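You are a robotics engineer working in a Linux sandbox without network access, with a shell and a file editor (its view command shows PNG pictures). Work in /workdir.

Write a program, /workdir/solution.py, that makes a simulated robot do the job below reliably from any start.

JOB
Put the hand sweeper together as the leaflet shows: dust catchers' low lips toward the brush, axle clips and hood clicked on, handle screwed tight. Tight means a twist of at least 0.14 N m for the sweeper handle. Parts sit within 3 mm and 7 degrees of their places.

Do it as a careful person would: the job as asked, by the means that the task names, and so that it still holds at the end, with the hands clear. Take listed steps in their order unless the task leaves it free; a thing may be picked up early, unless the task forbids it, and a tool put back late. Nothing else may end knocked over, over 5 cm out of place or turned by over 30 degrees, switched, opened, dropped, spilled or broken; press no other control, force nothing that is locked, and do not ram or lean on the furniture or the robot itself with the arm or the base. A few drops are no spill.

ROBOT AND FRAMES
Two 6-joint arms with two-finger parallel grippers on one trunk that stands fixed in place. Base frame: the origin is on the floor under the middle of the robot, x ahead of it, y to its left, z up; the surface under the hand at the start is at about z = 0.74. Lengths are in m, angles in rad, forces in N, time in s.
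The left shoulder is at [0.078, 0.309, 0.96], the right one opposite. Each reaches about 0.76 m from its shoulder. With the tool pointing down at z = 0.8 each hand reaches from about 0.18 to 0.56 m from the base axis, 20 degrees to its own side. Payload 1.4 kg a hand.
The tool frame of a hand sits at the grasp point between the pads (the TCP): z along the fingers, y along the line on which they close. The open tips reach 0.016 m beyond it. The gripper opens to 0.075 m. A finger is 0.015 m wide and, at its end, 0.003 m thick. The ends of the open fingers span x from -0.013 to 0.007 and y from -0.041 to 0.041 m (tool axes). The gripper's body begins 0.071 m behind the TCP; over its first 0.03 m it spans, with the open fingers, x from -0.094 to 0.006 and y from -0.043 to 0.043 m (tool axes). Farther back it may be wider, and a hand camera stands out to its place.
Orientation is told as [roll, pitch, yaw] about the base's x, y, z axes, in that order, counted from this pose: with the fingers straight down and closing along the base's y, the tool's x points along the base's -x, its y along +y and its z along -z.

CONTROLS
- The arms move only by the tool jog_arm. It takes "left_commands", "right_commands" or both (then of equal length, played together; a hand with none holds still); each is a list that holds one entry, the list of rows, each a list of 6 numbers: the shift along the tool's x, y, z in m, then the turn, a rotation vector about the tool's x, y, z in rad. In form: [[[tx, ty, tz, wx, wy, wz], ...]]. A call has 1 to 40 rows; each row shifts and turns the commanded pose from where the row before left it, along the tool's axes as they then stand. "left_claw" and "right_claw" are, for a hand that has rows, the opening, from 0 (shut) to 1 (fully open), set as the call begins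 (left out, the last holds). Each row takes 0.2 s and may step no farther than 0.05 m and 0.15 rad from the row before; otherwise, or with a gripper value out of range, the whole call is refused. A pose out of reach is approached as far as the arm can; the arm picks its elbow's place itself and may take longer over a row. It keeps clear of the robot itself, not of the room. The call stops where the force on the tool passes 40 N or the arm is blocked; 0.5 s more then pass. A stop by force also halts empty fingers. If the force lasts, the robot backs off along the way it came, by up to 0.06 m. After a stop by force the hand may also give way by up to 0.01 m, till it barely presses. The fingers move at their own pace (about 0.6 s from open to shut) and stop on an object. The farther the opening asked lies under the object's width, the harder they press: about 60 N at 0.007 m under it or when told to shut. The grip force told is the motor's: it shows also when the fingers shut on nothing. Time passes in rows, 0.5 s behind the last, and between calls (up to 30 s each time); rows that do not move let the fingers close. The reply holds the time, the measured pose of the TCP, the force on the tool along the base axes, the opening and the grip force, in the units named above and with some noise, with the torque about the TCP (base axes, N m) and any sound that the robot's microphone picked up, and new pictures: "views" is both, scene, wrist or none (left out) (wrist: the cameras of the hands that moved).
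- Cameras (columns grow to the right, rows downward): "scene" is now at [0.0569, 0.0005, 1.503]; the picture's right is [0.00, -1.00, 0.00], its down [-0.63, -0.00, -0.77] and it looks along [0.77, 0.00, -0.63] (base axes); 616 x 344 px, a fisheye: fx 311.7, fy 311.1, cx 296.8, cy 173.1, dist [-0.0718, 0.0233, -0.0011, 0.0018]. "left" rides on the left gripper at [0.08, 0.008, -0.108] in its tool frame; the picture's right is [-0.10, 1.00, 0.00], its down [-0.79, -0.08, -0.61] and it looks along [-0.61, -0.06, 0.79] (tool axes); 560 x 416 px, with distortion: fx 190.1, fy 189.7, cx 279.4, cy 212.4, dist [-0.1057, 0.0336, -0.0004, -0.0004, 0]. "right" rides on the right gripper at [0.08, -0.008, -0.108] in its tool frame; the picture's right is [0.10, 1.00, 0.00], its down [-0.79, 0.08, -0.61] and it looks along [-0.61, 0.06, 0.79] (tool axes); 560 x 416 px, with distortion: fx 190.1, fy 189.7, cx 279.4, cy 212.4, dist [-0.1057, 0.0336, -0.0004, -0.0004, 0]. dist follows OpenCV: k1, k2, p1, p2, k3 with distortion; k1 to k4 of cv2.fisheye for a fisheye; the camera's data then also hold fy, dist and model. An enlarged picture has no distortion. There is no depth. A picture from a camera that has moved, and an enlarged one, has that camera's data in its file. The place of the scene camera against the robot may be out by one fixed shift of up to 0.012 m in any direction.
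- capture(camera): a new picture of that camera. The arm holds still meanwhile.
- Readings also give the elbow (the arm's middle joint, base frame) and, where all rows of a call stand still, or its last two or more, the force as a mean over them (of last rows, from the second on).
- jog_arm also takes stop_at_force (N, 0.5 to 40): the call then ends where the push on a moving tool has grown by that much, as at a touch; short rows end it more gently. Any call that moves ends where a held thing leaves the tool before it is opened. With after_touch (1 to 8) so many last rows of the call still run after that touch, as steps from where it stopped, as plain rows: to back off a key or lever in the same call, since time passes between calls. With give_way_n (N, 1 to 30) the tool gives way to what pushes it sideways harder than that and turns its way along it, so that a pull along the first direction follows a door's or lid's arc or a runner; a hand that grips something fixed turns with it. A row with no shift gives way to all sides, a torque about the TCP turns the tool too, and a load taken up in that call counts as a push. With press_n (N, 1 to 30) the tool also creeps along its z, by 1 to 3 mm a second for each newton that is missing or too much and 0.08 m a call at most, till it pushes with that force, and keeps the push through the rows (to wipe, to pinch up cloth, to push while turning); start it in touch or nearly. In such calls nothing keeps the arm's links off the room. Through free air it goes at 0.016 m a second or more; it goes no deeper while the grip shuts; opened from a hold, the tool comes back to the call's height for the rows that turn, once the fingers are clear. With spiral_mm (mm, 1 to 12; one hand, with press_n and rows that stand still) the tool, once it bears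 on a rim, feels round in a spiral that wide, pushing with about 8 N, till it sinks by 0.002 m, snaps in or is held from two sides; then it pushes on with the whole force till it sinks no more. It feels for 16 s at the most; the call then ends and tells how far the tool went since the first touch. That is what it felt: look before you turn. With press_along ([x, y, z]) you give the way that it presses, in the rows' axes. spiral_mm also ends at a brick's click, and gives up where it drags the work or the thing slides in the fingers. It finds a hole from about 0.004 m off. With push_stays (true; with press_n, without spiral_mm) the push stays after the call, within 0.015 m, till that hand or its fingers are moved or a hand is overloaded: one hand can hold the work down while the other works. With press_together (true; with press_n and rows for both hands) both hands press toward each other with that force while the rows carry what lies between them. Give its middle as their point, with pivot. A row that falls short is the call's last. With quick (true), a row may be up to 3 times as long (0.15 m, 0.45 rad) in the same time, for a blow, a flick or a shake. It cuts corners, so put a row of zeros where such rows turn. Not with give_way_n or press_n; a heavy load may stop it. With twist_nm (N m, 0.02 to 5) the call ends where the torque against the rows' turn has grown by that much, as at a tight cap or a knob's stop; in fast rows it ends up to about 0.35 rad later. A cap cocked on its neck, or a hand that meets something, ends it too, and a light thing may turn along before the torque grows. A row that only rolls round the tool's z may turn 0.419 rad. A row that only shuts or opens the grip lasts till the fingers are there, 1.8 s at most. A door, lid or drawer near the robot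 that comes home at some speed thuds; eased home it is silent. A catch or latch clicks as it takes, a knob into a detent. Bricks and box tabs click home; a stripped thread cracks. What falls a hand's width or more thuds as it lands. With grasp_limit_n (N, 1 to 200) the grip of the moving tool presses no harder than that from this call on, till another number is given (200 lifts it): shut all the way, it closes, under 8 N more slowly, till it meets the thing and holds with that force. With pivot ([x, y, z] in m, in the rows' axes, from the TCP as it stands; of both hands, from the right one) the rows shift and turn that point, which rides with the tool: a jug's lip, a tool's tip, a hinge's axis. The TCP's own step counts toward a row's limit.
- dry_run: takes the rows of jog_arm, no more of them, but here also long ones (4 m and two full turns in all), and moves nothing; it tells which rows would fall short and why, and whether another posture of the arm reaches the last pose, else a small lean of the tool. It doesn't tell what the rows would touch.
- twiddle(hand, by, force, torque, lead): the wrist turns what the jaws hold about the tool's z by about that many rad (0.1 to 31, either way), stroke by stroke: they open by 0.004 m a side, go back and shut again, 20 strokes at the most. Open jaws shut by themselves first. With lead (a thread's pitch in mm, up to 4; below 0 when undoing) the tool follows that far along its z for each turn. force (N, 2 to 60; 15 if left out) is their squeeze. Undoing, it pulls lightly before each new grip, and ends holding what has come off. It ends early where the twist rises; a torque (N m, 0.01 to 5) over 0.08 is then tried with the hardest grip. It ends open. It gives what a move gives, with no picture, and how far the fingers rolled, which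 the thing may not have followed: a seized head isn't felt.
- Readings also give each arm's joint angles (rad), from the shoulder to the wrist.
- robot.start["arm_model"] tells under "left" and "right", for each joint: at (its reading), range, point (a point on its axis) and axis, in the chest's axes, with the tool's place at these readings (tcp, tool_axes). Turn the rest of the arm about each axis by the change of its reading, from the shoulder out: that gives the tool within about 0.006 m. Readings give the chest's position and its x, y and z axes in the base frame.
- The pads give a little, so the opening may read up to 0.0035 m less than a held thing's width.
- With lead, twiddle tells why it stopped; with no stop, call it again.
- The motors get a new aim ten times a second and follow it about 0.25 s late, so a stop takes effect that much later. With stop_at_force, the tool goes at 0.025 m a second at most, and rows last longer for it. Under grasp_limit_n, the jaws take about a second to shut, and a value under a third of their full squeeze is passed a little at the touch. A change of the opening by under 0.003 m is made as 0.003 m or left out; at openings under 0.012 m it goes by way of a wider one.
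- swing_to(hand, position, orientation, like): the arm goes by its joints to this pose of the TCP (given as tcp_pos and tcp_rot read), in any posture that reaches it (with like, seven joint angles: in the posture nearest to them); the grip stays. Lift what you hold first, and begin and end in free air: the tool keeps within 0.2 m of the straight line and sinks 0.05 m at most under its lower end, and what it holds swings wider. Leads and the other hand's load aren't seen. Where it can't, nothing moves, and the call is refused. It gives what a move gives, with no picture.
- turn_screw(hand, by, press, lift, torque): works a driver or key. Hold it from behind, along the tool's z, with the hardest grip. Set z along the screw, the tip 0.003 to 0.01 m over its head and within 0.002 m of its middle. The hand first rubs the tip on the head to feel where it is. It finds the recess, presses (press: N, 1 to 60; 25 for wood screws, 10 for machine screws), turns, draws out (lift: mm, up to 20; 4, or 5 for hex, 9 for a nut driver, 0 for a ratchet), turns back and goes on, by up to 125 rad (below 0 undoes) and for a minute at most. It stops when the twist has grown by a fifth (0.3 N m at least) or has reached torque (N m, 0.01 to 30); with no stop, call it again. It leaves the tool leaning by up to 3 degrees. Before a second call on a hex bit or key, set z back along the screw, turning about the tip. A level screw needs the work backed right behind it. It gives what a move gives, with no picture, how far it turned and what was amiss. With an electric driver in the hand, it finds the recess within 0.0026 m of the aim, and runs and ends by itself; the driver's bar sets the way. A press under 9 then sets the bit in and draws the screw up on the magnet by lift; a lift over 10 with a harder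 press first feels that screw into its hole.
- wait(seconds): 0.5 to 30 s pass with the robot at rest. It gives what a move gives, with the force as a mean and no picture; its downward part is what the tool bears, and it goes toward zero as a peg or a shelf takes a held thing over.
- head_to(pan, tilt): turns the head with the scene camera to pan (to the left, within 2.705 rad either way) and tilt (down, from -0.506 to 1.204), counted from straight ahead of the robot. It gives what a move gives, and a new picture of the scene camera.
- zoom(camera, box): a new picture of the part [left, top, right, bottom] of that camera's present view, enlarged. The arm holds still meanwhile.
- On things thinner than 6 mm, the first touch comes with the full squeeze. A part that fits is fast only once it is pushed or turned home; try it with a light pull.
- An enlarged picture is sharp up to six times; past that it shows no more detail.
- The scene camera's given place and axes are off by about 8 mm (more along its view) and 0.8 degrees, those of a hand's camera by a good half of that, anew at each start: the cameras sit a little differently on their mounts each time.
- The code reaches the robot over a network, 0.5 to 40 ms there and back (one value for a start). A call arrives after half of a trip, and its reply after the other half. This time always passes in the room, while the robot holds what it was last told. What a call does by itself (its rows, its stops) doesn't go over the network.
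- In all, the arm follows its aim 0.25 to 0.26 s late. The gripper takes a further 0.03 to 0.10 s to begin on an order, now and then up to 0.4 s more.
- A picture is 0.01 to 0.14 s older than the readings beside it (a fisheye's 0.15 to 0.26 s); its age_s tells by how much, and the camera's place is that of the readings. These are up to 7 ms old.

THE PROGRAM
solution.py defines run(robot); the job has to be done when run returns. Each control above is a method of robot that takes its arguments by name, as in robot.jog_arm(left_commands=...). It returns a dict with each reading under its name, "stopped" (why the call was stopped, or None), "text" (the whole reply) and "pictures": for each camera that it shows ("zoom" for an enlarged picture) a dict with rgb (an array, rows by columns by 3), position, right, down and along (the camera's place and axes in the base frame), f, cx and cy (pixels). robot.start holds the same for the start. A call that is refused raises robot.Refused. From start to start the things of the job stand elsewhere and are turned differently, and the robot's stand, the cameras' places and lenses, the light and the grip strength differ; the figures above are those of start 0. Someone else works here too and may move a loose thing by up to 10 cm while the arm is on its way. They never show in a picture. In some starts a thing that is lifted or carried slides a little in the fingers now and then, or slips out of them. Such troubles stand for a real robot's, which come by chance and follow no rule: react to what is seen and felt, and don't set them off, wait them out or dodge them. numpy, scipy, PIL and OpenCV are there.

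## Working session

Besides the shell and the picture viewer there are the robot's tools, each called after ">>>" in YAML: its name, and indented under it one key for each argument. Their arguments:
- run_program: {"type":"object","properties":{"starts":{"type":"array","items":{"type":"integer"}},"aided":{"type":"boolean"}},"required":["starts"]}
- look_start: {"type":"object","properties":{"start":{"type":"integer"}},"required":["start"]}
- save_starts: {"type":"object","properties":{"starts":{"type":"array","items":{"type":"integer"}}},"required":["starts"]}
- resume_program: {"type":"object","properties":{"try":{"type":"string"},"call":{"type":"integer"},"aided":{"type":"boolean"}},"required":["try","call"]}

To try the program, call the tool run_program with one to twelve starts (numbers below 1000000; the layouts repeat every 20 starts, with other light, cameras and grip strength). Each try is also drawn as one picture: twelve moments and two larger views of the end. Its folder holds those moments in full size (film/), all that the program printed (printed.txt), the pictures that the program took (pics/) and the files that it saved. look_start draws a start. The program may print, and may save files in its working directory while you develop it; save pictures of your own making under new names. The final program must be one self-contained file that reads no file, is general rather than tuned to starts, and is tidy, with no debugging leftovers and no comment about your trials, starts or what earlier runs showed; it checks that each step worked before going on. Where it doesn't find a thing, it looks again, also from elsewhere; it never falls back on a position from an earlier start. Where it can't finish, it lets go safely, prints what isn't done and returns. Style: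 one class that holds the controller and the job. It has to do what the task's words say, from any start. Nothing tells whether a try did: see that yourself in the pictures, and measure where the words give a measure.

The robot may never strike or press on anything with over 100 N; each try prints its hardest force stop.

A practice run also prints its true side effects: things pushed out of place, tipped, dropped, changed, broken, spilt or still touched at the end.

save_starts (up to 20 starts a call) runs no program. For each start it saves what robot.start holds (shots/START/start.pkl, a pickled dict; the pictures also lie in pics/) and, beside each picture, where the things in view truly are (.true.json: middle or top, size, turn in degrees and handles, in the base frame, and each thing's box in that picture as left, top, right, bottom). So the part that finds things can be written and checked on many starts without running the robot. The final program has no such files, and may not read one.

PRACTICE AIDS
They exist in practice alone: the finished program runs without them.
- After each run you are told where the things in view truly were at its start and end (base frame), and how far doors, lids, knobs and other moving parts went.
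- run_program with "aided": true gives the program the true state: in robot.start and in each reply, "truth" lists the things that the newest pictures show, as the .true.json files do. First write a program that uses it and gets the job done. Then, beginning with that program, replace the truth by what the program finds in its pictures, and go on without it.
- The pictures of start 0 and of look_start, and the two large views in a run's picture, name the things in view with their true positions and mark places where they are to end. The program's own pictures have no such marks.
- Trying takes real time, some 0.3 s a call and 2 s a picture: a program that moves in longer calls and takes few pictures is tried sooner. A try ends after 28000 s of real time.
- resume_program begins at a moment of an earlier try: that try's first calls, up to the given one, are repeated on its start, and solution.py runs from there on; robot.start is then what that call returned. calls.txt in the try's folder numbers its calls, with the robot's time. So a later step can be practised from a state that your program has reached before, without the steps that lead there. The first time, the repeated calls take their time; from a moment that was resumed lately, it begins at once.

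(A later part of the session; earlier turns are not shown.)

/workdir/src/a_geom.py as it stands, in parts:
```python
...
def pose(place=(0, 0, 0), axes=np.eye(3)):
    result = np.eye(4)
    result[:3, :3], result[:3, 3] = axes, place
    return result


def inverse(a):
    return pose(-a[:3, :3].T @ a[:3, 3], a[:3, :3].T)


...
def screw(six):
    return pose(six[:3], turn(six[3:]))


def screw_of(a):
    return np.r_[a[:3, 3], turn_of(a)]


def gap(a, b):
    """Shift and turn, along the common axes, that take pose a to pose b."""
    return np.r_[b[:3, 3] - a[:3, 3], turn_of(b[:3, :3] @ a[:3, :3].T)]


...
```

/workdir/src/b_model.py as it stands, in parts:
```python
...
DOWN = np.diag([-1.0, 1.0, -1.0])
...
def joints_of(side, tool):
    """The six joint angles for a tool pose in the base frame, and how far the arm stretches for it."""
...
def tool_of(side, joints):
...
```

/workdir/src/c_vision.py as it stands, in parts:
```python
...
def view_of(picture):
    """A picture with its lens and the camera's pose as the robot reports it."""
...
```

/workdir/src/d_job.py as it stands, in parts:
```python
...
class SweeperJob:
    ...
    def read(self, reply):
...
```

```bash
cd /workdir; cat src/c_vision.py; cat src/d_job.py
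```

```text
# ---------------------------------------------------------------- pictures

def view_of(picture):
    """A picture with its lens and the camera's pose as the robot reports it."""
    axes = np.array([picture['right'], picture['down'], picture['along']], float).T
    told = pose(np.array(picture['position']) * 1000, Rotation.from_matrix(axes).as_matrix())
    rgb = np.asarray(picture['rgb'], np.float32)
    return SimpleNamespace(
        rgb=rgb, size=np.array(rgb.shape[1::-1]), told=told, pose=told,
        focal=np.array([picture['f'], picture.get('fy', picture['f'])]),
        centre=np.array([picture['cx'], picture['cy']]),
        model=picture.get('model'), dist=picture.get('dist'), hidden_by=[])


def to_pixels(view, local):
    """Pixels of points given in the camera's axes."""
    flat = local[..., :2] / np.maximum(local[..., 2:], 1e-3)
    r2, k = (flat ** 2).sum(-1, keepdims=True), view.dist
    if view.model == 'fisheye':
        r = np.sqrt(r2) + 1e-9
        t = np.arctan(r)
        flat = flat * t / r * (1 + k[0] * t ** 2 + k[1] * t ** 4 + k[2] * t ** 6 + k[3] * t ** 8)
    elif view.model:
        mixed = 2 * flat[..., :1] * flat[..., 1:] * [k[2], k[3]] + (r2 + 2 * flat ** 2) * [k[3], k[2]]
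        flat = flat * (1 + k[0] * r2 + k[1] * r2 ** 2 + k[4] * r2 ** 3) + mixed
    return flat * view.focal + view.centre


def pixels_of(view, points):
    return to_pixels(view, carry(inverse(view.pose), points))


def inside(view, pixels, margin=3):
    return ((pixels >= margin) & (pixels <= view.size - 1 - margin)).all(-1)


def colours_at(image, pixels):
    flat = pixels.reshape(-1, 2).astype(np.float32)
    count = len(flat)
    flat = np.resize(flat, (count // 1024 + 1, 1024, 2))
    found = cv2.remap(image, flat, None, cv2.INTER_LINEAR, borderMode=cv2.BORDER_REPLICATE)
    return found.reshape(-1, image.shape[2])[:count].reshape(pixels.shape[:-1] + (image.shape[2],))


def shade(paint, normal):
    return PAINTS[paint] * (0.58 + 0.42 * normal[:, 2:])


def edge_samples(view, bodies, others, spacing=5.0, most=1500):
    """Points on the visible edges of bodies, with the change of colour expected across each."""
    eye, found = view.pose[:3, 3], []
    for number, (form, place) in enumerate(bodies):
        a, b = carry(place, form.edges[:, 0]), carry(place, form.edges[:, 1])
        front = np.einsum('ekc,ec->ek', form.edges[:, 2:] @ place[:3, :3].T, eye - a) > 0
        wanted = np.where(form.smooth, front[:, 0] != front[:, 1], front.any(1))
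        counts = np.linalg.norm(np.cross(unit(a - eye), unit(b - eye)), axis=1) * view.focal[0] / spacing
        counts = (counts + np.arange(len(a)) * 0.618 % 1).astype(int) * wanted
        edge = np.repeat(np.arange(len(a)), counts)
        share = (np.arange(len(edge)) - (np.cumsum(counts) - counts)[edge] + 0.5) / counts[edge]
        found.append(np.c_[a[edge] + share[:, None] * (b - a)[edge], unit(b - a)[edge],
                           np.full(len(edge), number), edge, share])
    found = np.concatenate(found)
    local = carry(inverse(view.pose), found[:, :3])
    found = found[(local[:, 2] > 0.4 * np.linalg.norm(local, axis=1)) & inside(view, to_pixels(view, local))]
    if len(found) > 3 * most:
        found = found[np.linspace(0, len(found) - 1, 3 * most).astype(int)]
    points, along = found[:, :3], found[:, 3:6]
    distance, sight = np.linalg.norm(points - eye, axis=1), unit(points - eye)
    aside = unit(np.cross(sight, along)) / view.focal[0]
    count = len(points)
    depth, normal, paint, _ = cast(list(bodies) + list(others), eye,
                                   unit(np.concatenate([sight + k * aside for k in (-0.1, 0.1, -1.5, 1.5)])))
    depth, paint = depth.reshape(4, count), paint.reshape(4, count)
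    colour = shade(paint.ravel(), normal).reshape(4, count, 3)
    change = colour[1] - colour[0]
    contrast = np.linalg.norm(change, axis=1) / (np.linalg.norm(colour[0] + colour[1], axis=1) / 2 + 40)
    wide = ((colour[3] - colour[2]) * unit(change)).sum(1) > 0.6 * np.linalg.norm(change, axis=1)
    good = ((np.abs(depth[:2].min(0) - distance) < 0.5 + distance / view.focal[0]) & (contrast > 0.12)
            & wide & (paint != UNKNOWN).all(0))
    pixels = pixels_of(view, points[good])
    tangent = unit(pixels_of(view, points[good] + 0.01 * along[good]) - pixels)
    across = tangent[:, ::-1] * [1, -1]
    across *= np.sign((across * (pixels_of(view, points[good] + aside[good]) - pixels)).sum(1))[:, None]
    return SimpleNamespace(points=points[good], pixels=pixels, across=across, change=unit(change[good]),
                           weight=np.minimum(contrast[good] / 0.4, 1), source=found[good, 6:])


def edge_candidates(view, samples, reach, blur=0.8):
    """Offsets and strengths of the picture's edges along each sample's normal."""
    steps = np.arange(-reach - 1, reach + 1.01, 0.5)
    along = samples.across[:, ::-1] * [1, -1]
    line = samples.pixels[:, None] + steps[:, None] * samples.across[:, None]
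    image = cv2.GaussianBlur(view.rgb, (0, 0), blur)
    colours = sum(colours_at(image, line + k * along[:, None]) for k in (-1.5, 0, 1.5)) / 3
    profile = np.einsum('nsc,nc->ns', colours, samples.change)
    slope = profile[:, 2:] - profile[:, :-2]
    left, mid, right = slope[:, :-2], slope[:, 1:-1], slope[:, 2:]
    relative = mid / (np.linalg.norm(colours[:, 2:-2], axis=2) + 40) * blur
    strength = np.where((mid > left) & (mid >= right) & (relative > 0.015),
                        relative / (np.abs(relative) + 0.06), 0)
    offset = steps[2:-2] + 0.25 * np.clip((left - right) / np.minimum(left - 2 * mid + right, -1e-6), -1, 1)
    best = np.argsort(-strength, axis=1)[:, :6]
    return np.take_along_axis(offset, best, 1), np.take_along_axis(strength, best, 1)


def pixel_motion(view, points, pivot):
    """How the pixels of points move with a small shift and turn along the axes of pivot."""
    base, columns = pixels_of(view, points), []
    for k in range(6):
        nudge = pivot @ screw(np.eye(6)[k] * 0.01) @ inverse(pivot)
        columns.append((pixels_of(view, carry(nudge, points)) - base) / 0.01)
    return np.stack(columns, -1)


def moved(bodies, motion):
    return [(form, motion @ place) for form, place in bodies]


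def rough_fit(view, bodies, others, pivot, spread, guesses=3):
    """Rigid motions of bodies, within spread, that lay their edges roughly on the picture's."""
    samples = edge_samples(view, bodies, others, 6.0)
    if len(samples.points) < 15:
        return [np.eye(4)]
    some = np.linspace(0, len(samples.points) - 1, min(len(samples.points), 350)).astype(int)
    motion = pixel_motion(view, samples.points[some], pivot) * spread
    flat = motion.reshape(-1, 6)
    sizes, ways = np.linalg.eigh(flat.T @ flat / len(some))
    sizes = np.sqrt(np.maximum(sizes, 1e-6))
    wanted = (samples.across[some, :, None] * samples.change[some, None]).reshape(-1, 6).astype(np.float32)
    chance = np.random.default_rng(0)
    found, width = np.zeros((1, 6)), np.ones(6)
    for blur, count, keep in ((5, 4000, 30), (3.5, 2000, 20), (2.2, 1500, 12), (1.4, 1200, 12)):
        image = cv2.GaussianBlur(view.rgb, (0, 0), blur)
        scale = blur / 8 / (np.linalg.norm(image, axis=2, keepdims=True) + 40)
        slopes = np.dstack([cv2.Sobel(image, -1, 1, 0), cv2.Sobel(image, -1, 0, 1)]) * scale
        trials = np.r_[found, found[np.arange(count) % len(found)]
                       + (chance.normal(size=(count, 6)) * width) @ ways.T]
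        at = np.rint(samples.pixels[some] + (trials @ flat.T).reshape(len(trials), -1, 2)).astype(int)
        at = np.clip(at, 0, view.size - 1)
        slope = np.einsum('knc,nc->kn', slopes[at[..., 1], at[..., 0]], wanted)
        score = (slope / (np.abs(slope) + 0.04)) @ samples.weight[some] / samples.weight[some].sum()
        order, found = np.argsort(0.002 * (trials ** 2).sum(1) - score), []
        for trial in trials[order[:400]]:
            if len(found) < keep and all(norm((trial - other) @ ways * sizes) > blur for other in found):
                found.append(trial)
        found, width = np.array(found), np.minimum(0.7, 0.5 * blur / sizes)
    return [pivot @ screw(trial * spread) @ inverse(pivot) for trial in found[:guesses]]


def match(candidates, expected, width):
    """The likeliest edge for each sample, as its offset and a weight."""
    offset, strength = candidates
    worth = strength / (1 + ((offset - expected[:, None]) / width) ** 2) ** 2
    best = worth.argmax(1)[:, None]
    return np.take_along_axis(offset, best, 1)[:, 0], np.take_along_axis(worth, best, 1)[:, 0]


def fine_fit(views, bodies, others, pivot, spread, motion=np.eye(4), reaches=(6, 3), spacing=4.0):
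    """The rigid motion of bodies that lays their edges on those of the pictures.

    spread is how far they may be from where they are given, along and about the axes of pivot.
    The result tells the motion, the share of the edges that were found, and what doubt is left.
    """
    result = SimpleNamespace(motion=motion, share=0.0, count=0, doubt=np.array(spread, float))
    prior = np.diag(1 / np.square(spread))
    for reach in reaches:
        rows, weights, offsets, strengths = [], [], [], []
        for view in views:
            samples = edge_samples(view, moved(bodies, motion), others + view.hidden_by, spacing)
            if len(samples.points):
                rows.append(np.einsum('nck,nc->nk', pixel_motion(view, samples.points, motion @ pivot),
                                      samples.across))
                offset, strength = edge_candidates(view, samples, reach)
                offsets.append(offset)
                strengths.append(strength)
                weights.append(samples.weight)
        if sum(map(len, rows)) < 8:
            return result
        rows, weights = np.concatenate(rows), np.concatenate(weights)
        candidates = np.concatenate(offsets), np.concatenate(strengths)
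        so_far, step = screw_of(inverse(pivot) @ motion @ pivot), np.zeros(6)
        for width in np.geomspace(reach, 0.9, 9):
            offset, worth = match(candidates, rows @ step, width)
            weighted = rows.T * worth * weights / (1 + width)
            step = np.linalg.solve(weighted @ rows + prior, weighted @ offset - prior @ so_far)
        motion = motion @ pivot @ screw(step) @ inverse(pivot)
        near = (np.abs(candidates[0] - (rows @ step)[:, None]) < 1.2) & (candidates[1] > 0.3)
        result = SimpleNamespace(motion=motion, share=near.any(1) @ weights / weights.sum(), count=len(rows),
                                 doubt=np.sqrt(np.diag(np.linalg.inv(weighted @ rows + prior))))
    return result


def wide_fit(view, bodies, others, pivot, spread):
    """The best fit from several rough guesses."""
    guesses = [np.eye(4)] + rough_fit(view, bodies, others + view.hidden_by, pivot, spread)
    best = max((fine_fit([view], bodies, others, pivot, spread, guess, (6,), 7.0) for guess in guesses),
               key=lambda fit: fit.share)
    return fine_fit([view], bodies, others, pivot, spread, best.motion, (5, 3))


# ---------------------------------------------------------------- the job

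WRIST_BOX = [120.0, 40.0, 440.0, 278.0]
FINGER_BOX = [160.0, 150.0, 400.0, 328.0]
REST = {'left': (230, 480, 990), 'right': (260, -295, 985)}


class Setback(Exception):
    """A step didn't come out as it should."""


class SweeperJob:
    """Puts the sweeper together, steering each hand by what its own camera sees."""

    def __init__(self, robot):
        self.robot = robot
        self.board = pose((470, 120, 749))
        self.left, self.right = self.arms = [
            SimpleNamespace(side=side, fix=np.zeros(6), lead=np.zeros(6), bias=np.zeros(6), load=None,
                            grip=None, seen_at=None) for side in ('left', 'right')]
        self.sounds = []
        self.read(robot.start)
        for arm in self.arms:
            arm.aim, arm.goal = arm.told, arm.joints
            arm.mount = inverse(arm.told) @ view_of(robot.start['pictures'][arm.side]).told
        self.ground = SimpleNamespace(name='board', form=board_shape(), pose=pose())
        self.frame = SimpleNamespace(name='frame', form=frame_shape(), pose=pose(NEST))
        self.parts = []

    # ------------------------------------------------------------ moving

    def read(self, reply):
        for arm in self.arms:
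            axes = Rotation.from_euler('xyz', reply[arm.side + '_tcp_rot']).as_matrix() @ DOWN
            arm.told = pose(np.array(reply[arm.side + '_tcp_pos']) * 1000, axes)
            arm.joints = joints_of(arm.side, arm.told)[0]
            arm.opening = reply[arm.side + '_gripper_width'] * 1000
            arm.force = np.array(reply.get(arm.side + '_mean force', reply[arm.side + '_ft_force']))
            if arm.load:
                arm.load.pose = self.where(arm) @ arm.grip

    def where(self, arm, told=None):
        """The tool's true pose over the board, for a pose as the motors tell it."""
        tool = inverse(self.board) @ (arm.told if told is None else told)
        return turned(shifted(tool, arm.fix[:3]), arm.fix[3:])

    def joints_for(self, arm, tool):
        return joints_of(arm.side, self.board @ shifted(turned(tool, -arm.fix[3:]), -arm.fix[:3]))

    def send(self, arm, aims, opening=None, **options):
        """Lead the commanded pose through the joint angles in aims."""
        rows = []
        for joints in aims:
            target = tool_of(arm.side, np.clip(joints, JOINT_LOW, JOINT_HIGH))
            whole = gap(arm.aim, target)
            count = int(max(norm(whole[:3]) / 48, norm(whole[3:]) / 8.3)) + 1
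            for _ in range(count):
                after = turned(shifted(arm.aim, whole[:3] / count), whole[3:] / count)
                step, arm.aim = screw_of(inverse(arm.aim) @ after), after
                rows.append([*step[:3] / 1000, *np.radians(step[3:])])
        if opening is not None:
            options[arm.side + '_claw'] = float(np.clip(opening / 75, 0, 1))
        for first in range(0, len(rows), 40):
            reply = self.robot.jog_arm(**{arm.side + '_commands': [rows[first:first + 40]]}, **options)
            self.read(reply)
            if reply['stopped']:
                arm.aim, arm.goal, arm.lead, arm.bias = arm.told, arm.joints, np.zeros(6), np.zeros(6)
                raise Setback(f"the {arm.side} arm stopped: {reply['stopped']}")

    def drive(self, arm, path, pace=1.0, **options):
        """Ease along a path of joint angles, leading each joint by its friction."""
        path = np.array([arm.goal] + list(path))
        tools = [tool_of(arm.side, joints) for joints in path]
        steps = np.array([gap(a, b) for a, b in zip(tools, tools[1:])])
        lengths = np.maximum(np.linalg.norm(steps[:, :3], axis=1) / 42, np.linalg.norm(steps[:, 3:], axis=1) / 7.5)
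        marks = np.r_[0, np.cumsum(lengths + 1e-6)]
        count = int(marks[-1] * 1.57 / pace) + 1
        aims = []
        for mark in marks[-1] * (1 - np.cos(np.pi * np.arange(1, count + 1) / count)) / 2:
            joints = np.array([np.interp(mark, marks, column) for column in path.T])
            arm.lead = np.clip(arm.lead + 4 * (joints - arm.goal), -FRICTION, FRICTION)
            arm.goal = joints
            aims.append(joints + arm.lead + arm.bias)
        self.send(arm, aims, **options)

    def line(self, arm, start, end):
        """Joint angles along the straight way between two tool poses."""
        first, last = self.joints_for(arm, start)[0], self.joints_for(arm, end)[0]
        count = int(max(norm(end[:3, 3] - start[:3, 3]) / 15, np.abs(last - first).max() / 0.1)) + 1
        path = []
        for share in np.arange(1, count + 1) / count:
            axes = self.where(arm, tool_of(arm.side, first + share * (last - first)))[:3, :3]
            place = start[:3, 3] + share * (end[:3, 3] - start[:3, 3])
            path.append(self.joints_for(arm, pose(place, axes))[0])
        return path

    def move(self, arm, tool, pace=0.3, **options):
        start = self.where(arm, tool_of(arm.side, arm.goal))
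        self.drive(arm, self.line(arm, start, tool), pace, **options)

    def settle(self, arm, within=0.6, tries=6):
        """Coax the joints through their friction to the goal."""
        for _ in range(tries):
            miss = gap(arm.told, tool_of(arm.side, arm.goal))
            if norm(miss[:3]) < within and norm(miss[3:]) < 0.6 * within:
                break
            error = arm.goal - arm.joints
            way = np.sign(error)
            lead = way * np.clip(way * arm.lead + 0.6 * np.abs(error), 0.6 * FRICTION, FRICTION + 0.012)
            arm.lead = np.where(np.abs(error) > 0.0015, lead, arm.lead)
            self.send(arm, [arm.goal + arm.lead + arm.bias])

    def set_jaws(self, arm, opening, rows=3, **options):
        self.send(arm, [joints_of(arm.side, arm.aim)[0]] * rows, opening, **options)

    def travel(self, arm, tool, **options):
        """Up, across above everything, and down to a tool pose."""
        start = self.where(arm)
        for height in (110, 150, 200):
            a, b = (shifted(end, Z * max(height - end[2, 3], 0)) for end in (start, tool))
            across = self.line(arm, a, b)
            if all(self.room(arm, self.where(arm, tool_of(arm.side, joints)), 75) > 10 for joints in across[::2]):
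                break
        self.drive(arm, self.line(arm, start, a) + across + self.line(arm, b, tool), **options)

    def rest(self, arm):
        self.travel(arm, self.where(arm, pose(REST[arm.side], DOWN)))

    def room(self, arm, tool, opening):
        centres, radii = hand_balls(round(opening))
        return clearance(self.bodies(arm.load), carry(tool, centres), radii)

    # ------------------------------------------------------------ seeing

    def bodies(self, *without):
        return [(thing.form, thing.pose) for thing in [self.ground, self.frame] + self.parts
                if all(thing is not other for other in without)]

    def hand_body(self, arm):
        return hand_shape(round(arm.opening, 1)), self.where(arm)

    def zoom(self, camera, frame):
        return view_of(self.robot.zoom(camera=camera, box=[float(edge) for edge in frame])['pictures']['zoom'])

    def find_mount(self, arm):
        """Where the hand's camera really sits, from the look of the fingers."""
        self.set_jaws(arm, 40)
        view = self.zoom(arm.side, FINGER_BOX)
        view.pose = arm.mount
        backdrop = [(shape([box((-3e3, 3e3), (-3e3, 3e3), (900, 999), WOOD, drawn=False)]), arm.mount)]
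        fit = wide_fit(view, [(hand_shape(round(arm.opening, 1)), pose())], backdrop, arm.mount, [4, 4, 4, .3, .3, .3])
        arm.mount = inverse(fit.motion) @ arm.mount
        return fit
```

```bash
cd /workdir; cat dev/env.py dev/draw.py dev/x1.py dev/mont.py dev/ctl.py; cat dev/H.json; ls runs runs/008_start2 start0/pics pics; cat runs/008_start2/printed.txt | head -30
```

```text
import pickle,time,sys,json,os,glob
import numpy as np
for f in sorted(glob.glob('/workdir/src/*.py')):exec(open(f).read())
exec(open('/workdir/dev/draw.py').read())
np.set_printoptions(precision=2,suppress=True,linewidth=190)
def draw(view,bodies,others=(),sc=1,spacing=3,im=None,col=(0,255,0)):
    s=edge_samples(view,bodies,list(others)+view.hidden_by,spacing,most=6000)
    if im is None:
        im=(255*(view.rgb/255)**.7).astype(np.uint8)
        im=np.ascontiguousarray(cv2.resize(im,None,fx=sc,fy=sc,interpolation=cv2.INTER_CUBIC)[:,:,::-1])
    for u in s.pixels: cv2.circle(im,tuple(((u+.5)*sc*16-8).astype(int)),8,col,-1,cv2.LINE_8,4)
    return im
def load_pic(f):
    import json
    from PIL import Image
    p=json.load(open(f[:-4]+'.json'));p['rgb']=np.array(Image.open(f).convert('RGB'));return p
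import pickle
def run(robot):
    j=SweeperJob(robot);log=[]
    for arm in j.arms:j.rest(arm)
    r=robot.head_to(pan=0.25,tilt=1.0);sv=view_of(r['pictures']['scene']);log.append(('scene',r['pictures']['scene'],r.get('truth')))
    for y in(380,-100):
        u,v=pixels_of(sv,np.array([[470,y,750.]]))[0];w=105
        r=robot.zoom(camera='scene',box=[float(x) for x in(u-w,v-w,u+w,v+w)]);log.append(('tile',r['pictures']['zoom'],r.get('truth')))
    for arm in j.arms:
        for o in(70,25):
            j.set_jaws(arm,o);j.set_jaws(arm,o,1)
            r=robot.zoom(camera=arm.side,box=FINGER_BOX);log.append(('fing',r['pictures']['zoom'],arm.side,arm.opening,arm.mount,arm.told))
    pickle.dump(log,open('x1.pkl','wb'))
import sys
from PIL import Image
out=sys.argv[1];cols=int(sys.argv[2]);sc=float(sys.argv[3]);ims=[Image.open(f).convert('RGB') for f in sys.argv[4:]]
ims=[i.resize((int(i.width*sc),int(i.height*sc)),Image.LANCZOS) for i in ims]
w=max(i.width for i in ims);h=max(i.height for i in ims)
W=Image.new('RGB',(w*cols,h*((len(ims)+cols-1)//cols)))
for j,i in enumerate(ims):W.paste(i,((j%cols)*w,(j//cols)*h))
W.save(out)
import pickle
DOWN=np.diag([-1.,1,-1])
def tool(yaw,tx=0,ty=0):
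    return turn([ty,-tx,0])@turn([0,0,yaw])@DOWN
def joints(hand,T):
    sg=1 if hand=='left' else -1;R=T[:3,:3]
    W=T[:3,3]-166.1*R[:,2]-44.5*R[:,0]-np.array([60,300*sg,960])
    az=math.atan2(W[1],W[0]);u=np.array([math.cos(az),math.sin(az),0]);n=np.array([-u[1],u[0],0])
    z=R[:,2];a=math.atan2(z@u,z[2])%(2*math.pi)
    side=math.asin(np.clip(z@n,-1,1))
    r=W@u-20-74*math.sin(a);hh=W[2]-74*math.cos(a)
    L=math.hypot(r,hh);l1,l2=264,252.2
    e=math.acos(np.clip((L*L-l1*l1-l2*l2)/(2*l1*l2),-1,1))
    q2=math.atan2(r,hh)-math.atan2(l2*math.sin(e),l1+l2*math.cos(e));q4=e+0.24;q5=a-q2-q4
    ax6=np.array([-math.cos(a)*u[0],-math.cos(a)*u[1],math.sin(a)])
    return np.array([az,q2,q4,q5,side,math.atan2(-R[:,1]@ax6,-R[:,0]@ax6)]),L
def forward(hand,q):
    sg=1 if hand=='left' else -1;d=np.degrees(q)
    T=pose((60,300*sg,960),turn(Z*d[0]))@pose((20,0,0),turn(Y*d[1]))@pose((0,0,264),turn(Y*(d[2]-13.751)))@pose((0,0,252.2),turn(Y*(d[3]+13.751)))
    T=T@pose((0,0,74),turn(-X*d[4]))@pose((0,0,166.1),turn(-Z*d[5]))@pose((44.5,0,0))
    return T
def tcp(s,h):
    return pose(np.array(s[h+'_tcp_pos'])*1000,Rotation.from_euler('xyz',s[h+'_tcp_rot']).as_matrix()@DOWN)
class Dev:
    def __init__(s,robot):
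        s.r=robot;s.last=robot.start;s.log=[];s.aim={h:tcp(s.last,h) for h in('left','right')}
    def state(s): return {k:v for k,v in s.last.items() if k not in('pictures',)}
    def jog(s,h,Ts,claw=None,**kw):
        for k in range(0,len(Ts),40):
            rows=[]
            for T in Ts[k:k+40]:
                x=screw_of(inverse(s.aim[h])@T);s.aim[h]=T;rows.append(list(x[:3]/1000)+list(np.radians(x[3:])))
            a={h+'_commands':[rows]}
            if claw is not None:a[h+'_claw']=claw
            s.last=s.r.jog_arm(**a,**kw)
            if s.last['stopped']:
                print('STOP',s.last['stopped']);s.aim[h]=tcp(s.last,h);break
        return s.last
    def line(s,A,B,step=30,ang=7):
        g=gap(A,B);n=max(1,int(np.ceil(max(norm(g[:3])/step,norm(g[3:])/ang))))
        return [pose(A[:3,3]+g[:3]*i/n,turn(g[3:]*i/n)@A[:3,:3]) for i in range(1,n+1)]
    def go(s,h,T,claw=None,**kw): return s.jog(h,s.line(s.aim[h],T),claw,**kw)
    def snap(s,cam,box=None,tag=''):
        r=s.r.capture(camera=cam) if box is None else s.r.zoom(camera=cam,box=[float(b) for b in box])
        pic=r['pictures'][cam if box is None else 'zoom']
        s.log.append((tag,cam,pic,s.state(),dict(s.aim)));return pic
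    def rec(s,tag): s.log.append((tag,None,None,s.state(),dict(s.aim)))
    def save(s,name): pickle.dump(s.log,open(name,'wb'))
{"nx": 6.5, "tz": 16, "f0": -6.840672610793598, "f1": -26.519532280945366, "f2": -41.605932754120815, "f3": -93.99999999997469, "z1": -11.494218782271574, "z2": -38, "z3": -60, "t0": 2.673631530570686, "t1": 7.580161905592171, "t2": 18.65612504521735, "t3": 27.66932874250832, "u0": 2.4, "u1": 5, "u2": 12, "u3": 24.5, "pad": 0.22518984363209393, "nx1": 6.5, "nx3": 6.5}pics:
a.png
b.png
c.png
e2
leaf.png
m0.png
m1.png
o

runs:
002_start1
003_start1
004_start1
005_start1
006_start0
007_start0
008_start12
008_start15
008_start16
008_start17
008_start18
008_start2
008_start3
008_start8

runs/008_start2:
calls.txt
film
film.png
pics
printed.txt
solution.py
x1.pkl

start0/pics:
000_left.json
000_left.png
000_right.json
000_right.png
000_scene.json
000_scene.png
```

View /workdir/start0/pics/000_scene.png

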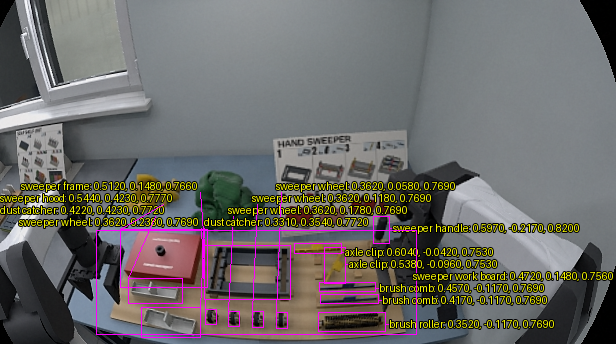

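View /workdir/pics/leaf.png

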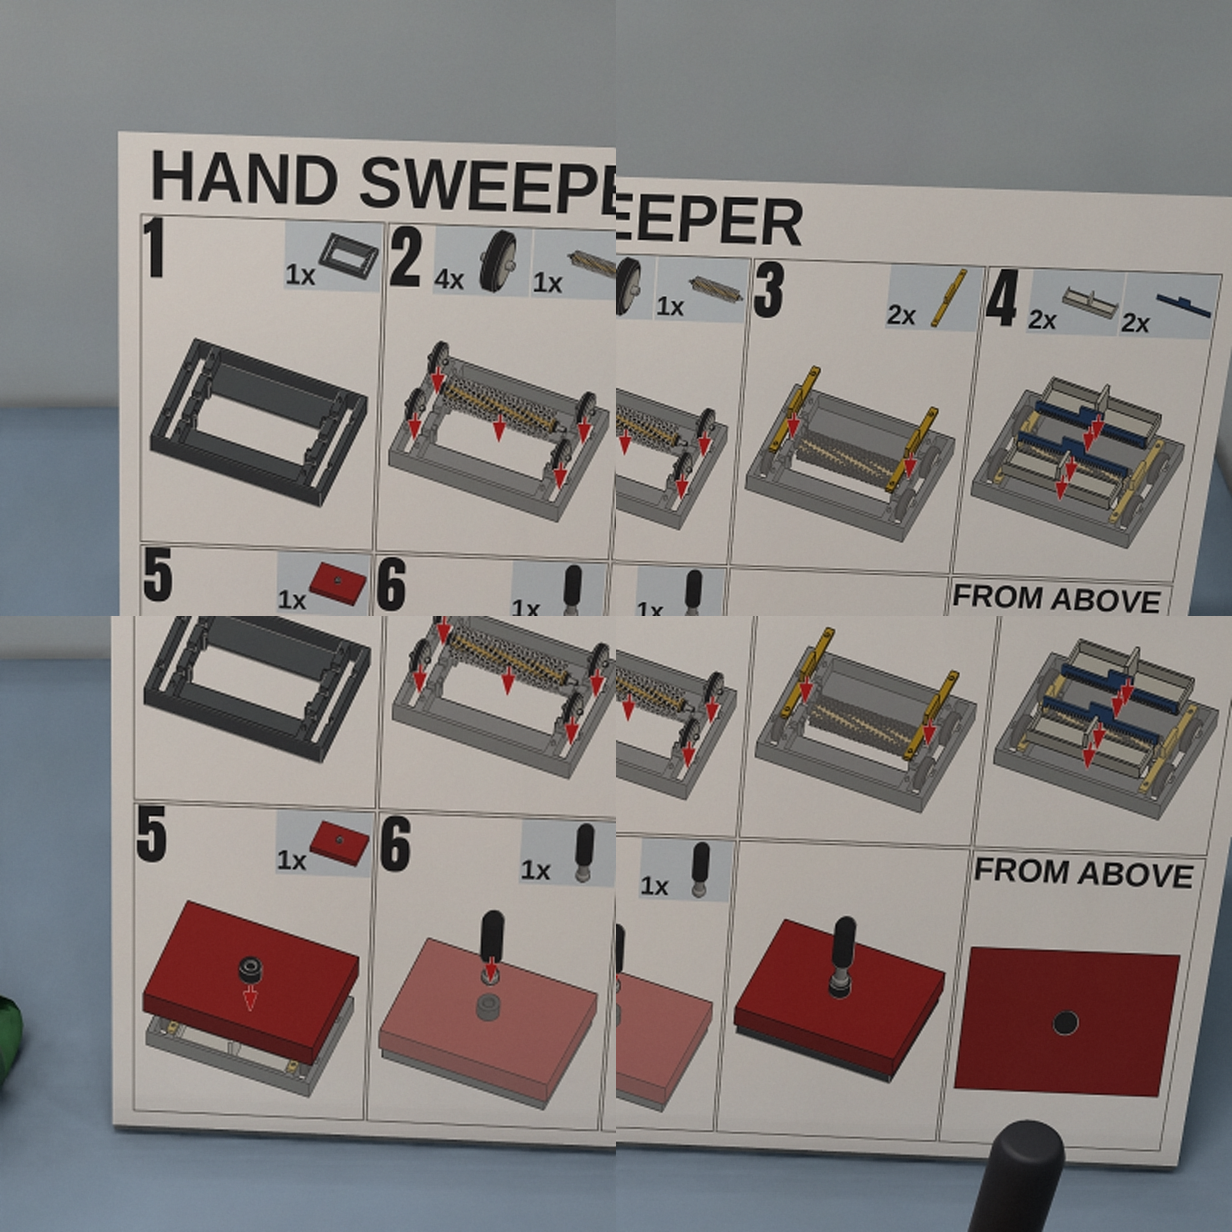

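```bash
cd /workdir; ls pics/e2 pics/o runs/00[3-7]*/pics | head -120; cat shots/0/pics/000_scene.true.json | head -80
```

```text
pics/e2:
00.png
01.png
02.png
03.png
04.png
05.png
06.png
07.png
08.png
09.png
10.png
11.png
12.png
13.png
14.png
15.png
16.png
17.png
18.png
19.png
20.png
21.png
22.png
23.png
24.png
25.png
26.png
27.png
28.png
29.png
30.png
31.png
32.png
33.png
34.png
35.png
36.png
37.png
38.png
39.png
40.png
41.png
42.png
43.png
44.png
45.png
46.png
47.png
48.png
49.png
50.png
51.png
52.png
53.png
54.png

pics/o:
000.png
078.png
079.png
080.png
081.png
082.png
083.png
084.png
085.png
086.png
087.png
088.png
089.png
090.png
091.png
092.png
093.png
094.png
095.png
096.png
097.png
098.png
099.png
100.png
101.png
102.png
103.png
104.png
105.png

runs/003_start1/pics:
000_left.json
000_left.png
000_right.json
000_right.png
000_scene.json
000_scene.png
003_scene.json
003_scene.png
004_zoom.json
004_zoom.png
005_zoom.json
005_zoom.png
006_zoom.json
006_zoom.png
007_zoom.json
007_zoom.png
008_zoom.json
008_zoom.png

runs/004_start1/pics:
000_left.json
000_left.png
000_right.json
000_right.png
000_scene.json
000_scene.png
003_scene.json
003_scene.png
004_zoom.json
004_zoom.png
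005_zoom.json
{"time_s": 0.0, "things": [{"name": "brush roller", "centre": [0.352, -0.117, 0.769], "size": [0.037, 0.037, 0.169], "yaw": 0.0, "tilt": 90, "foot_top_z": [0.748, 0.791], "box": [318, 312, 385, 331]}, {"name": "sweeper wheel", "centre": [0.362, 0.238, 0.769], "size": [0.04, 0.04, 0.024], "yaw": 0.0, "tilt": 90, "foot_top_z": [0.747, 0.792], "box": [205, 309, 216, 324]}, {"name": "sweeper wheel", "centre": [0.362, 0.178, 0.769], "size": [0.04, 0.04, 0.024], "yaw": 0.0, "tilt": 90, "foot_top_z": [0.747, 0.792], "box": [228, 311, 239, 326]}, {"name": "sweeper wheel", "centre": [0.362, 0.118, 0.769], "size": [0.04, 0.04, 0.024], "yaw": 0.0, "tilt": 90, "foot_top_z": [0.747, 0.792], "box": [252, 311, 263, 327]}, {"name": "sweeper wheel", "centre": [0.362, 0.058, 0.769], "size": [0.04, 0.04, 0.024], "yaw": 0.0, "tilt": 90, "foot_top_z": [0.747, 0.792], "box": [276, 312, 287, 328]}, {"name": "brush comb", "centre": [0.417, -0.117, 0.769], "size": [0.151, 0.003, 0.036], "yaw": -90.0, "tilt": 0, "foot_top_z": [0.751, 0.787], "box": [320, 294, 378, 303]}, {"name": "brush comb", "centre": [0.457, -0.117, 0.769], "size": [0.151, 0.003, 0.036], "yaw": -90.0, "tilt": 0, "foot_top_z": [0.751, 0.787], "box": [319, 282, 375, 291]}, {"name": "dust catcher", "centre": [0.331, 0.354, 0.772], "size": [0.15, 0.041, 0.046], "yaw": 84.0, "tilt": 0, "foot_top_z": [0.749, 0.795], "box": [141, 307, 200, 337]}, {"name": "dust catcher", "centre": [0.422, 0.423, 0.772], "size": [0.15, 0.041, 0.046], "yaw": -90.0, "tilt": 0, "foot_top_z": [0.749, 0.795], "box": [128, 278, 182, 303]}, {"name": "axle clip", "centre": [0.538, -0.096, 0.753], "size": [0.01, 0.136, 0.028], "yaw": -118.0, "tilt": 96, "foot_top_z": [0.747, 0.76], "box": [324, 247, 345, 283]}, {"name": "axle clip", "centre": [0.604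, -0.042, 0.753], "size": [0.01, 0.136, 0.028], "yaw": 2.0, "tilt": 96, "foot_top_z": [0.747, 0.76], "box": [294, 243, 341, 253]}, {"name": "sweeper hood", "centre": [0.544, 0.423, 0.777], "size": [0.227, 0.159, 0.056], "yaw": -90.0, "tilt": 0, "foot_top_z": [0.749, 0.805], "box": [120, 229, 207, 287]}, {"name": "sweeper handle", "centre": [0.597, -0.217, 0.82], "size": [0.027, 0.027, 0.134], "yaw": -90.0, "tilt": 0, "foot_top_z": [0.753, 0.887], "box": [373, 216, 389, 243]}, {"name": "sweeper work board", "centre": [0.472, 0.148, 0.756], "size": [0.82, 0.32, 0.032], "yaw": -90.0, "tilt": 0, "foot_top_z": [0.74, 0.771], "box": [96, 230, 416, 334]}, {"name": "sweeper frame", "centre": [0.512, 0.148, 0.766], "size": [0.22, 0.152, 0.034], "yaw": -90.0, "tilt": 0, "foot_top_z": [0.749, 0.783], "box": [204, 245, 290, 299]}]}
```

```bash
cd /workdir; cat dev/cams.py; cat dev/bundle.py | head -50; python3 - <<'E'
import pickle
v=pickle.load(open('dev/views3.pkl','rb'))
print(type(v),len(v))
x=v[0] if isinstance(v,list) else list(v.values())[0]
print(type(x)); print([k for k in vars(x)] if hasattr(x,'__dict__') else [type(a) for a in x])
E
```

```text
import pickle,time
import numpy as np
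for f in('src/a_geom.py','src/c_vision.py','dev/pmodel.py'):exec(open(f).read())
np.set_printoptions(precision=2,suppress=True,linewidth=170)
L=pickle.load(open('/workdir/runs/005_start1/e2.pkl','rb'))
L1=pickle.load(open('/workdir/runs/004_start1/e1.pkl','rb'))
B=build(P0);O=pose((-472,-148,-749));H=rough_hand()
ims=[];out=[]
for i,t in enumerate(L):
    v=view_of(t[2])
    if t[2].get('model'):
        v.pose=O@v.told;v.hidden_by=[(H,O@tcp(t[3],t[1]))]
        t0=time.time();r=wide_fit(v,B,[],v.pose,np.array([8,8,8,2.5,2.5,2.5]))
        v.pose=inverse(r.motion)@v.pose;v.hidden_by=moved(v.hidden_by,inverse(r.motion));cur=v
        print(i,t[0],round(time.time()-t0,2),round(r.share,2),r.count,gap(O@v.told,v.pose),r.doubt)
        ims.append(draw(v,B,v.hidden_by,sc=1.1));out.append([v])
    else:
        v.pose=cur.pose;v.hidden_by=cur.hidden_by;out[-1].append(v)
g=[]
for t in L1[:7]:
    v=view_of(t[2]);v.pose=O@v.told
    if not g:
        r=wide_fit(v,B,[],pose((40,0,20)),np.array([12,12,10,.5,.5,.5]));m=inverse(r.motion)
    v.pose=m@v.pose;g.append(v)
r=fine_fit(g,B,[],pose((40,0,20)),np.array([12,12,10,1,1,1]),reaches=(12,6,3))
for v in g:v.pose=inverse(r.motion)@v.pose
print(r.share,gap(O@v.told,v.pose));out.append(g)
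pickle.dump(out,open('dev/views.pkl','wb'))
cv2.imwrite('pics/a.png',np.vstack([np.hstack(ims[k:k+3]) for k in(0,3,6)]))
import pickle,time,sys,json,os
import numpy as np
for f in('src/a_geom.py','src/c_vision.py','dev/pmodel.py'):exec(open(f).read())
np.set_printoptions(precision=2,suppress=True,linewidth=170)
def bundle(G,P,build,fixed,reaches,lens=True,sig=2.0):
    names=[k for k in P if k not in fixed];P=dict(P);Pi=dict(P)
    def pts(B,src):
        o=np.zeros((len(src),3))
        for n,(f,T) in enumerate(B):
            m=src[:,0]==n;e=f.edges[src[m,1].astype(int)];t=src[m,2:3]
            o[m]=carry(T,e[:,0]*(1-t)+e[:,1]*t)
        return o
    for reach in reaches:
        B=build(P);Bs=[build({**P,k:P[k]+.01}) for k in names]
        n=len(names)+6*len(G)+len(G);rows=[];off=[];st=[];w=[];vid=[]
        for gi,g in enumerate(G):
            for v in g:
                s=edge_samples(v,B,v.hidden_by,4,most=1500)
                if len(s.points)<5:continue
                r=np.zeros((len(s.points),n))
                pm=np.einsum('nck,nc->nk',pixel_motion(v,s.points,pose()),s.across)[:,:3]
                for j,b in enumerate(Bs): r[:,j]=((pts(b,s.source)-s.points)/.01*pm).sum(1)
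                r[:,len(names)+6*gi:len(names)+6*gi+6]=np.einsum('nck,nc->nk',pixel_motion(v,s.points,g[0].pose),s.across)
                if lens:r[:,len(names)+6*len(G)+gi]=((s.pixels-v.centre)*s.across).sum(1)*.01
                rr=reach if v.model is None else min(reach,5)
                o,t=edge_candidates(v,s,rr);rows.append(r);off.append(o);st.append(t);w.append(s.weight)
        rows=np.concatenate(rows);cand=np.concatenate(off),np.concatenate(st);w=np.concatenate(w)
        pr=np.r_[np.full(len(names),1/sig**2),np.tile([.01,.01,.01,.1,.1,.1],len(G)),np.full(len(G),1.)]
        so=np.zeros(n);so[:len(names)]=[P[k]-Pi[k] for k in names];x=np.zeros(n)
        for width in np.geomspace(reach,1.2,8):
            o,worth=match(cand,rows@x,width);W=rows.T*worth*w/(1+width)
            H=W@rows+np.diag(pr);x=np.linalg.solve(H,W@o-pr*so)
        for j,k in enumerate(names):P[k]+=x[j]
        for gi,g in enumerate(G):
            T=g[0].pose@inverse(screw(x[len(names)+6*gi:len(names)+6*gi+6]))
            for v in g:
                v.hidden_by=moved(v.hidden_by,T@inverse(v.pose));v.pose=T;v.focal=v.focal*(1+.01*x[len(names)+6*len(G)+gi]);v.fs=getattr(v,'fs',0)+x[len(names)+6*len(G)+gi]
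        res=o-rows@x;print(reach,len(rows),(np.abs(res)<1).mean(),np.median(np.abs(res)))
    sd=np.sqrt(np.diag(np.linalg.inv(H)))
    print(' '.join(f'{k}={P[k]:.2f}({P[k]-Pi[k]:+.1f}~{sd[j]:.2f})' for j,k in enumerate(names)))
    print('focal %',np.array([g[0].fs for g in G]))
    return P
if __name__=='__main__':
    G=pickle.load(open('dev/views.pkl','rb'))
    P=bundle(G,P0,build,['fx','fy','fxo','bt','kz0','rcl'],(14,10,6,4,3))
    json.dump(P,open('dev/P.json','w'));pickle.dump(G,open('dev/views2.pkl','wb'))
    B=build(P);os.makedirs('pics/o',exist_ok=True)
    for i,v in enumerate(sum(G,[])):cv2.imwrite(f'pics/o/{i:02d}.png',draw(v,B,v.hidden_by,sc=1.6))
<class 'list'> 18
<class 'list'>
[<class 'types.SimpleNamespace'>, <class 'types.SimpleNamespace'>, <class 'types.SimpleNamespace'>, <class 'types.SimpleNamespace'>]
```

```bash
cd /workdir; cat > /tmp/cal.py <<'E'
exec(open('/workdir/dev/env.py').read())
from scipy.optimize import least_squares
G=pickle.load(open('dev/views3.pkl','rb'))
st=pickle.load(open('shots/1/start.pkl','rb'))
def tcp(s,h): return pose(np.array(s[h+'_tcp_pos'])*1000,Rotation.from_euler('xyz',s[h+'_tcp_rot']).as_matrix()@DOWN)
M={h:inverse(tcp(st,h))@view_of(st['pictures'][h]).told for h in('left','right')}
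O=pose((-472,-148,-749))
D={'left':[],'right':[]}
for g in G:
    v=g[0]
    if v.model=='fisheye' or v.told[2,3]>1300: continue
    best=None
    for h in D:
        T=v.told@inverse(M[h]);q,s=joints_of(h,T)
        # choose by y
    h='left' if v.told[1,3]>30 else 'right'
    T=v.told@inverse(M[h]);q,s=joints_of(h,T);Tt=v.pose@inverse(M[h])
    print(h,(O@T)[:3,3],q,gap(O@T,Tt),screw_of(inverse(O@T)@Tt))
    D[h].append((q,Tt))
for h in D:
    def res(p,mode):
        r=[]
        for q,Tt in D[h]:
            T=screw(p[:6])@O@tool_of(h,q+p[6:12]*(mode&1))@screw(p[12:18]*((mode>>1)&1))
            r.append(gap(T,Tt)*[1,1,1,3,3,3])
        return np.r_[np.concatenate(r),p[:6]/[1,1,1,.1,.1,.1]*.3,p[6:12]*10,p[12:]*.1]
    for mode in(1,2,3):
        s=least_squares(res,np.zeros(18),args=(mode,));n=len(D[h])
        print(h,mode,'rms',np.sqrt((s.fun[:6*n].reshape(n,6)**2).mean(0))/[1,1,1,3,3,3],'\n   ',s.x[:6],np.degrees(s.x[6:12]),s.x[12:])
E
python3 /tmp/cal.py
```

```text
left [ 28.51  -0.5  111.69] [-0.32  0.84  0.85  1.28  0.06  0.32] [-13.89   3.21   8.83  -0.95   1.2    0.23] [ 12.12   3.2  -11.14   0.89   1.2   -0.39]
left [-31.17  -2.16  70.81] [-0.35  0.81  1.09  1.24 -0.    0.35] [-10.38   5.67  10.99  -0.73   1.05   0.82] [ 10.29   5.65 -11.08   0.72   1.05  -0.83]
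left [-112.01   -0.48   91.92] [-0.42  0.51  1.51  1.12 -0.    0.41] [-10.42   5.    11.59  -0.65   1.05   0.88] [ 10.41   4.94 -11.63   0.65   1.05  -0.88]
left [-112.92   12.29  110.87] [-0.54  0.4   1.59  1.15 -0.   -0.94] [-0.74 13.96  9.26 -0.96  1.26  0.87] [13.95  0.47 -9.3   1.33 -0.84 -0.87]
left [32.77  2.53 81.85] [-0.42  0.86  0.95  1.24  0.03 -1.15] [-0.9  12.81  8.77 -1.24  1.58  0.39] [12.79 -0.14 -8.85  1.57 -1.2  -0.51]
left [ 33.23 -89.35  81.48] [-0.57  0.81  1.06  0.95 -0.01 -1.  ] [-1.15 18.89  4.65 -0.74  1.78  0.17] [17.75  0.53 -8.03  1.71 -0.63 -0.66]
left [ 30.1  -42.13  80.62] [-0.44  0.64  1.38  0.88 -0.17 -2.04] [ 6.8  10.86  7.23 -0.97  2.01  0.08] [11.66 -2.36 -8.65  0.4  -2.08 -0.72]
left [ 28.47 -41.7   80.  ] [-0.44  0.64  1.38  0.89 -0.16 -2.05] [ 7.08 11.12  7.69 -1.09  2.04  0.17] [11.98 -2.37 -9.15  0.32 -2.15 -0.81]
left [-51.45 274.69 120.8 ] [ 0.3   0.64  1.17  1.32 -0.   -0.29] [-9.36 -0.71 11.17 -2.01 -0.48  0.52] [  9.33  -0.69 -11.19   2.01  -0.47  -0.53]
left [ 69.51 274.98 121.68] [ 0.25  0.89  0.73  1.26 -0.06 -0.24] [-14.38   2.87   7.08  -1.87   0.15   0.56] [ 12.01   2.92 -10.61   1.66   0.15  -1.03]
left [-71.71 291.9  120.8 ] [ 0.27  0.41  1.53  1.19 -0.   -1.67] [-0.35  7.82  9.31 -2.43  0.    0.64] [ 7.74  1.04 -9.32  0.42 -2.39 -0.65]
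right [-111.24 -264.01  109.71] [ 0.49  0.54  1.39  1.21  0.   -0.49] [ 0.49 -0.38 -1.25  1.38 -0.05 -0.18] [-0.49 -0.38  1.24 -1.38 -0.05  0.18]
right [  28.85 -247.66  100.12] [ 0.43  0.85  0.88  1.17 -0.11 -0.42] [-0.3   1.41 -0.73  1.17  0.17  0.35] [ 0.48  1.42  0.62 -1.22  0.17 -0.04]
right [ -22.57 -266.09  110.69] [ 0.4   0.86  0.83  1.45  0.01 -0.4 ] [ 0.57  1.79 -1.05  1.04 -0.43  0.01] [-0.57  1.79  1.05 -1.04 -0.43 -0.02]
right [ -43.17 -228.61  100.59] [0.62 0.8  0.98 1.36 0.   0.87] [-0.9   0.28 -3.46  0.71  0.05 -0.23] [-0.2   0.92  3.46 -0.11 -0.7   0.23]
right [ -42.47 -265.36  121.23] [ 0.42  0.77  0.96  1.41  0.   -0.41] [ 0.09  2.01 -1.17  1.06 -0.18  0.09] [-0.1   2.01  1.17 -1.06 -0.18 -0.09]
right [ -42.57 -278.05   99.6 ] [ 0.32  0.59  1.35  1.2   0.   -1.64] [-0.93  0.28 -0.75  1.27 -0.93  0.15] [ 0.51 -0.83  0.75 -1.22  1.   -0.15]
left 1 rms [5.61 4.56 2.34 0.36 0.5  0.17] 
    [ 1.94  2.75 -7.32  0.06 -1.12 -0.24] [ 1.41 -0.32 -3.51  6.06 -1.95 -0.45] [0. 0. 0. 0. 0. 0.]
left 2 rms [0.81 2.48 1.63 0.67 0.67 0.2 ] 
    [-1.54  1.61 -4.96 -0.3   0.9   0.03] [-0.  0.  0. -0.  0.  0.] [ 10.55   0.81 -14.71   0.55  -0.75  -0.59]
left 3 rms [0.65 1.03 0.35 0.11 0.2  0.15] 
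    [ 5.49  0.5  -0.54  0.22 -0.48 -0.18] [ 0.69  0.39  0.53  0.62 -1.8  -0.33] [ 10.1    1.95 -15.39  -0.13  -0.5   -0.52]
right 1 rms [0.69 0.56 0.54 0.21 0.3  0.14] 
    [ 0.48 -2.08  0.25 -0.14 -0.13  0.19] [-0.02 -0.47  1.33 -1.47  1.11 -0.18] [0. 0. 0. 0. 0. 0.]
right 2 rms [0.53 0.82 1.05 0.24 0.21 0.16] 
    [-0.57  1.67  0.09  0.52 -0.31  0.16] [ 0. -0.  0.  0.  0.  0.] [-0.46  0.38 -1.05 -0.63  0.19  0.15]
right 3 rms [0.63 0.53 0.64 0.11 0.18 0.14] 
    [ 0.2  -1.57 -0.19 -0.12 -0.12  0.13] [ 0.01 -0.43  1.67 -1.95  0.77 -0.09] [-0.23  0.26 -2.4  -0.32  0.3   0.07]
```

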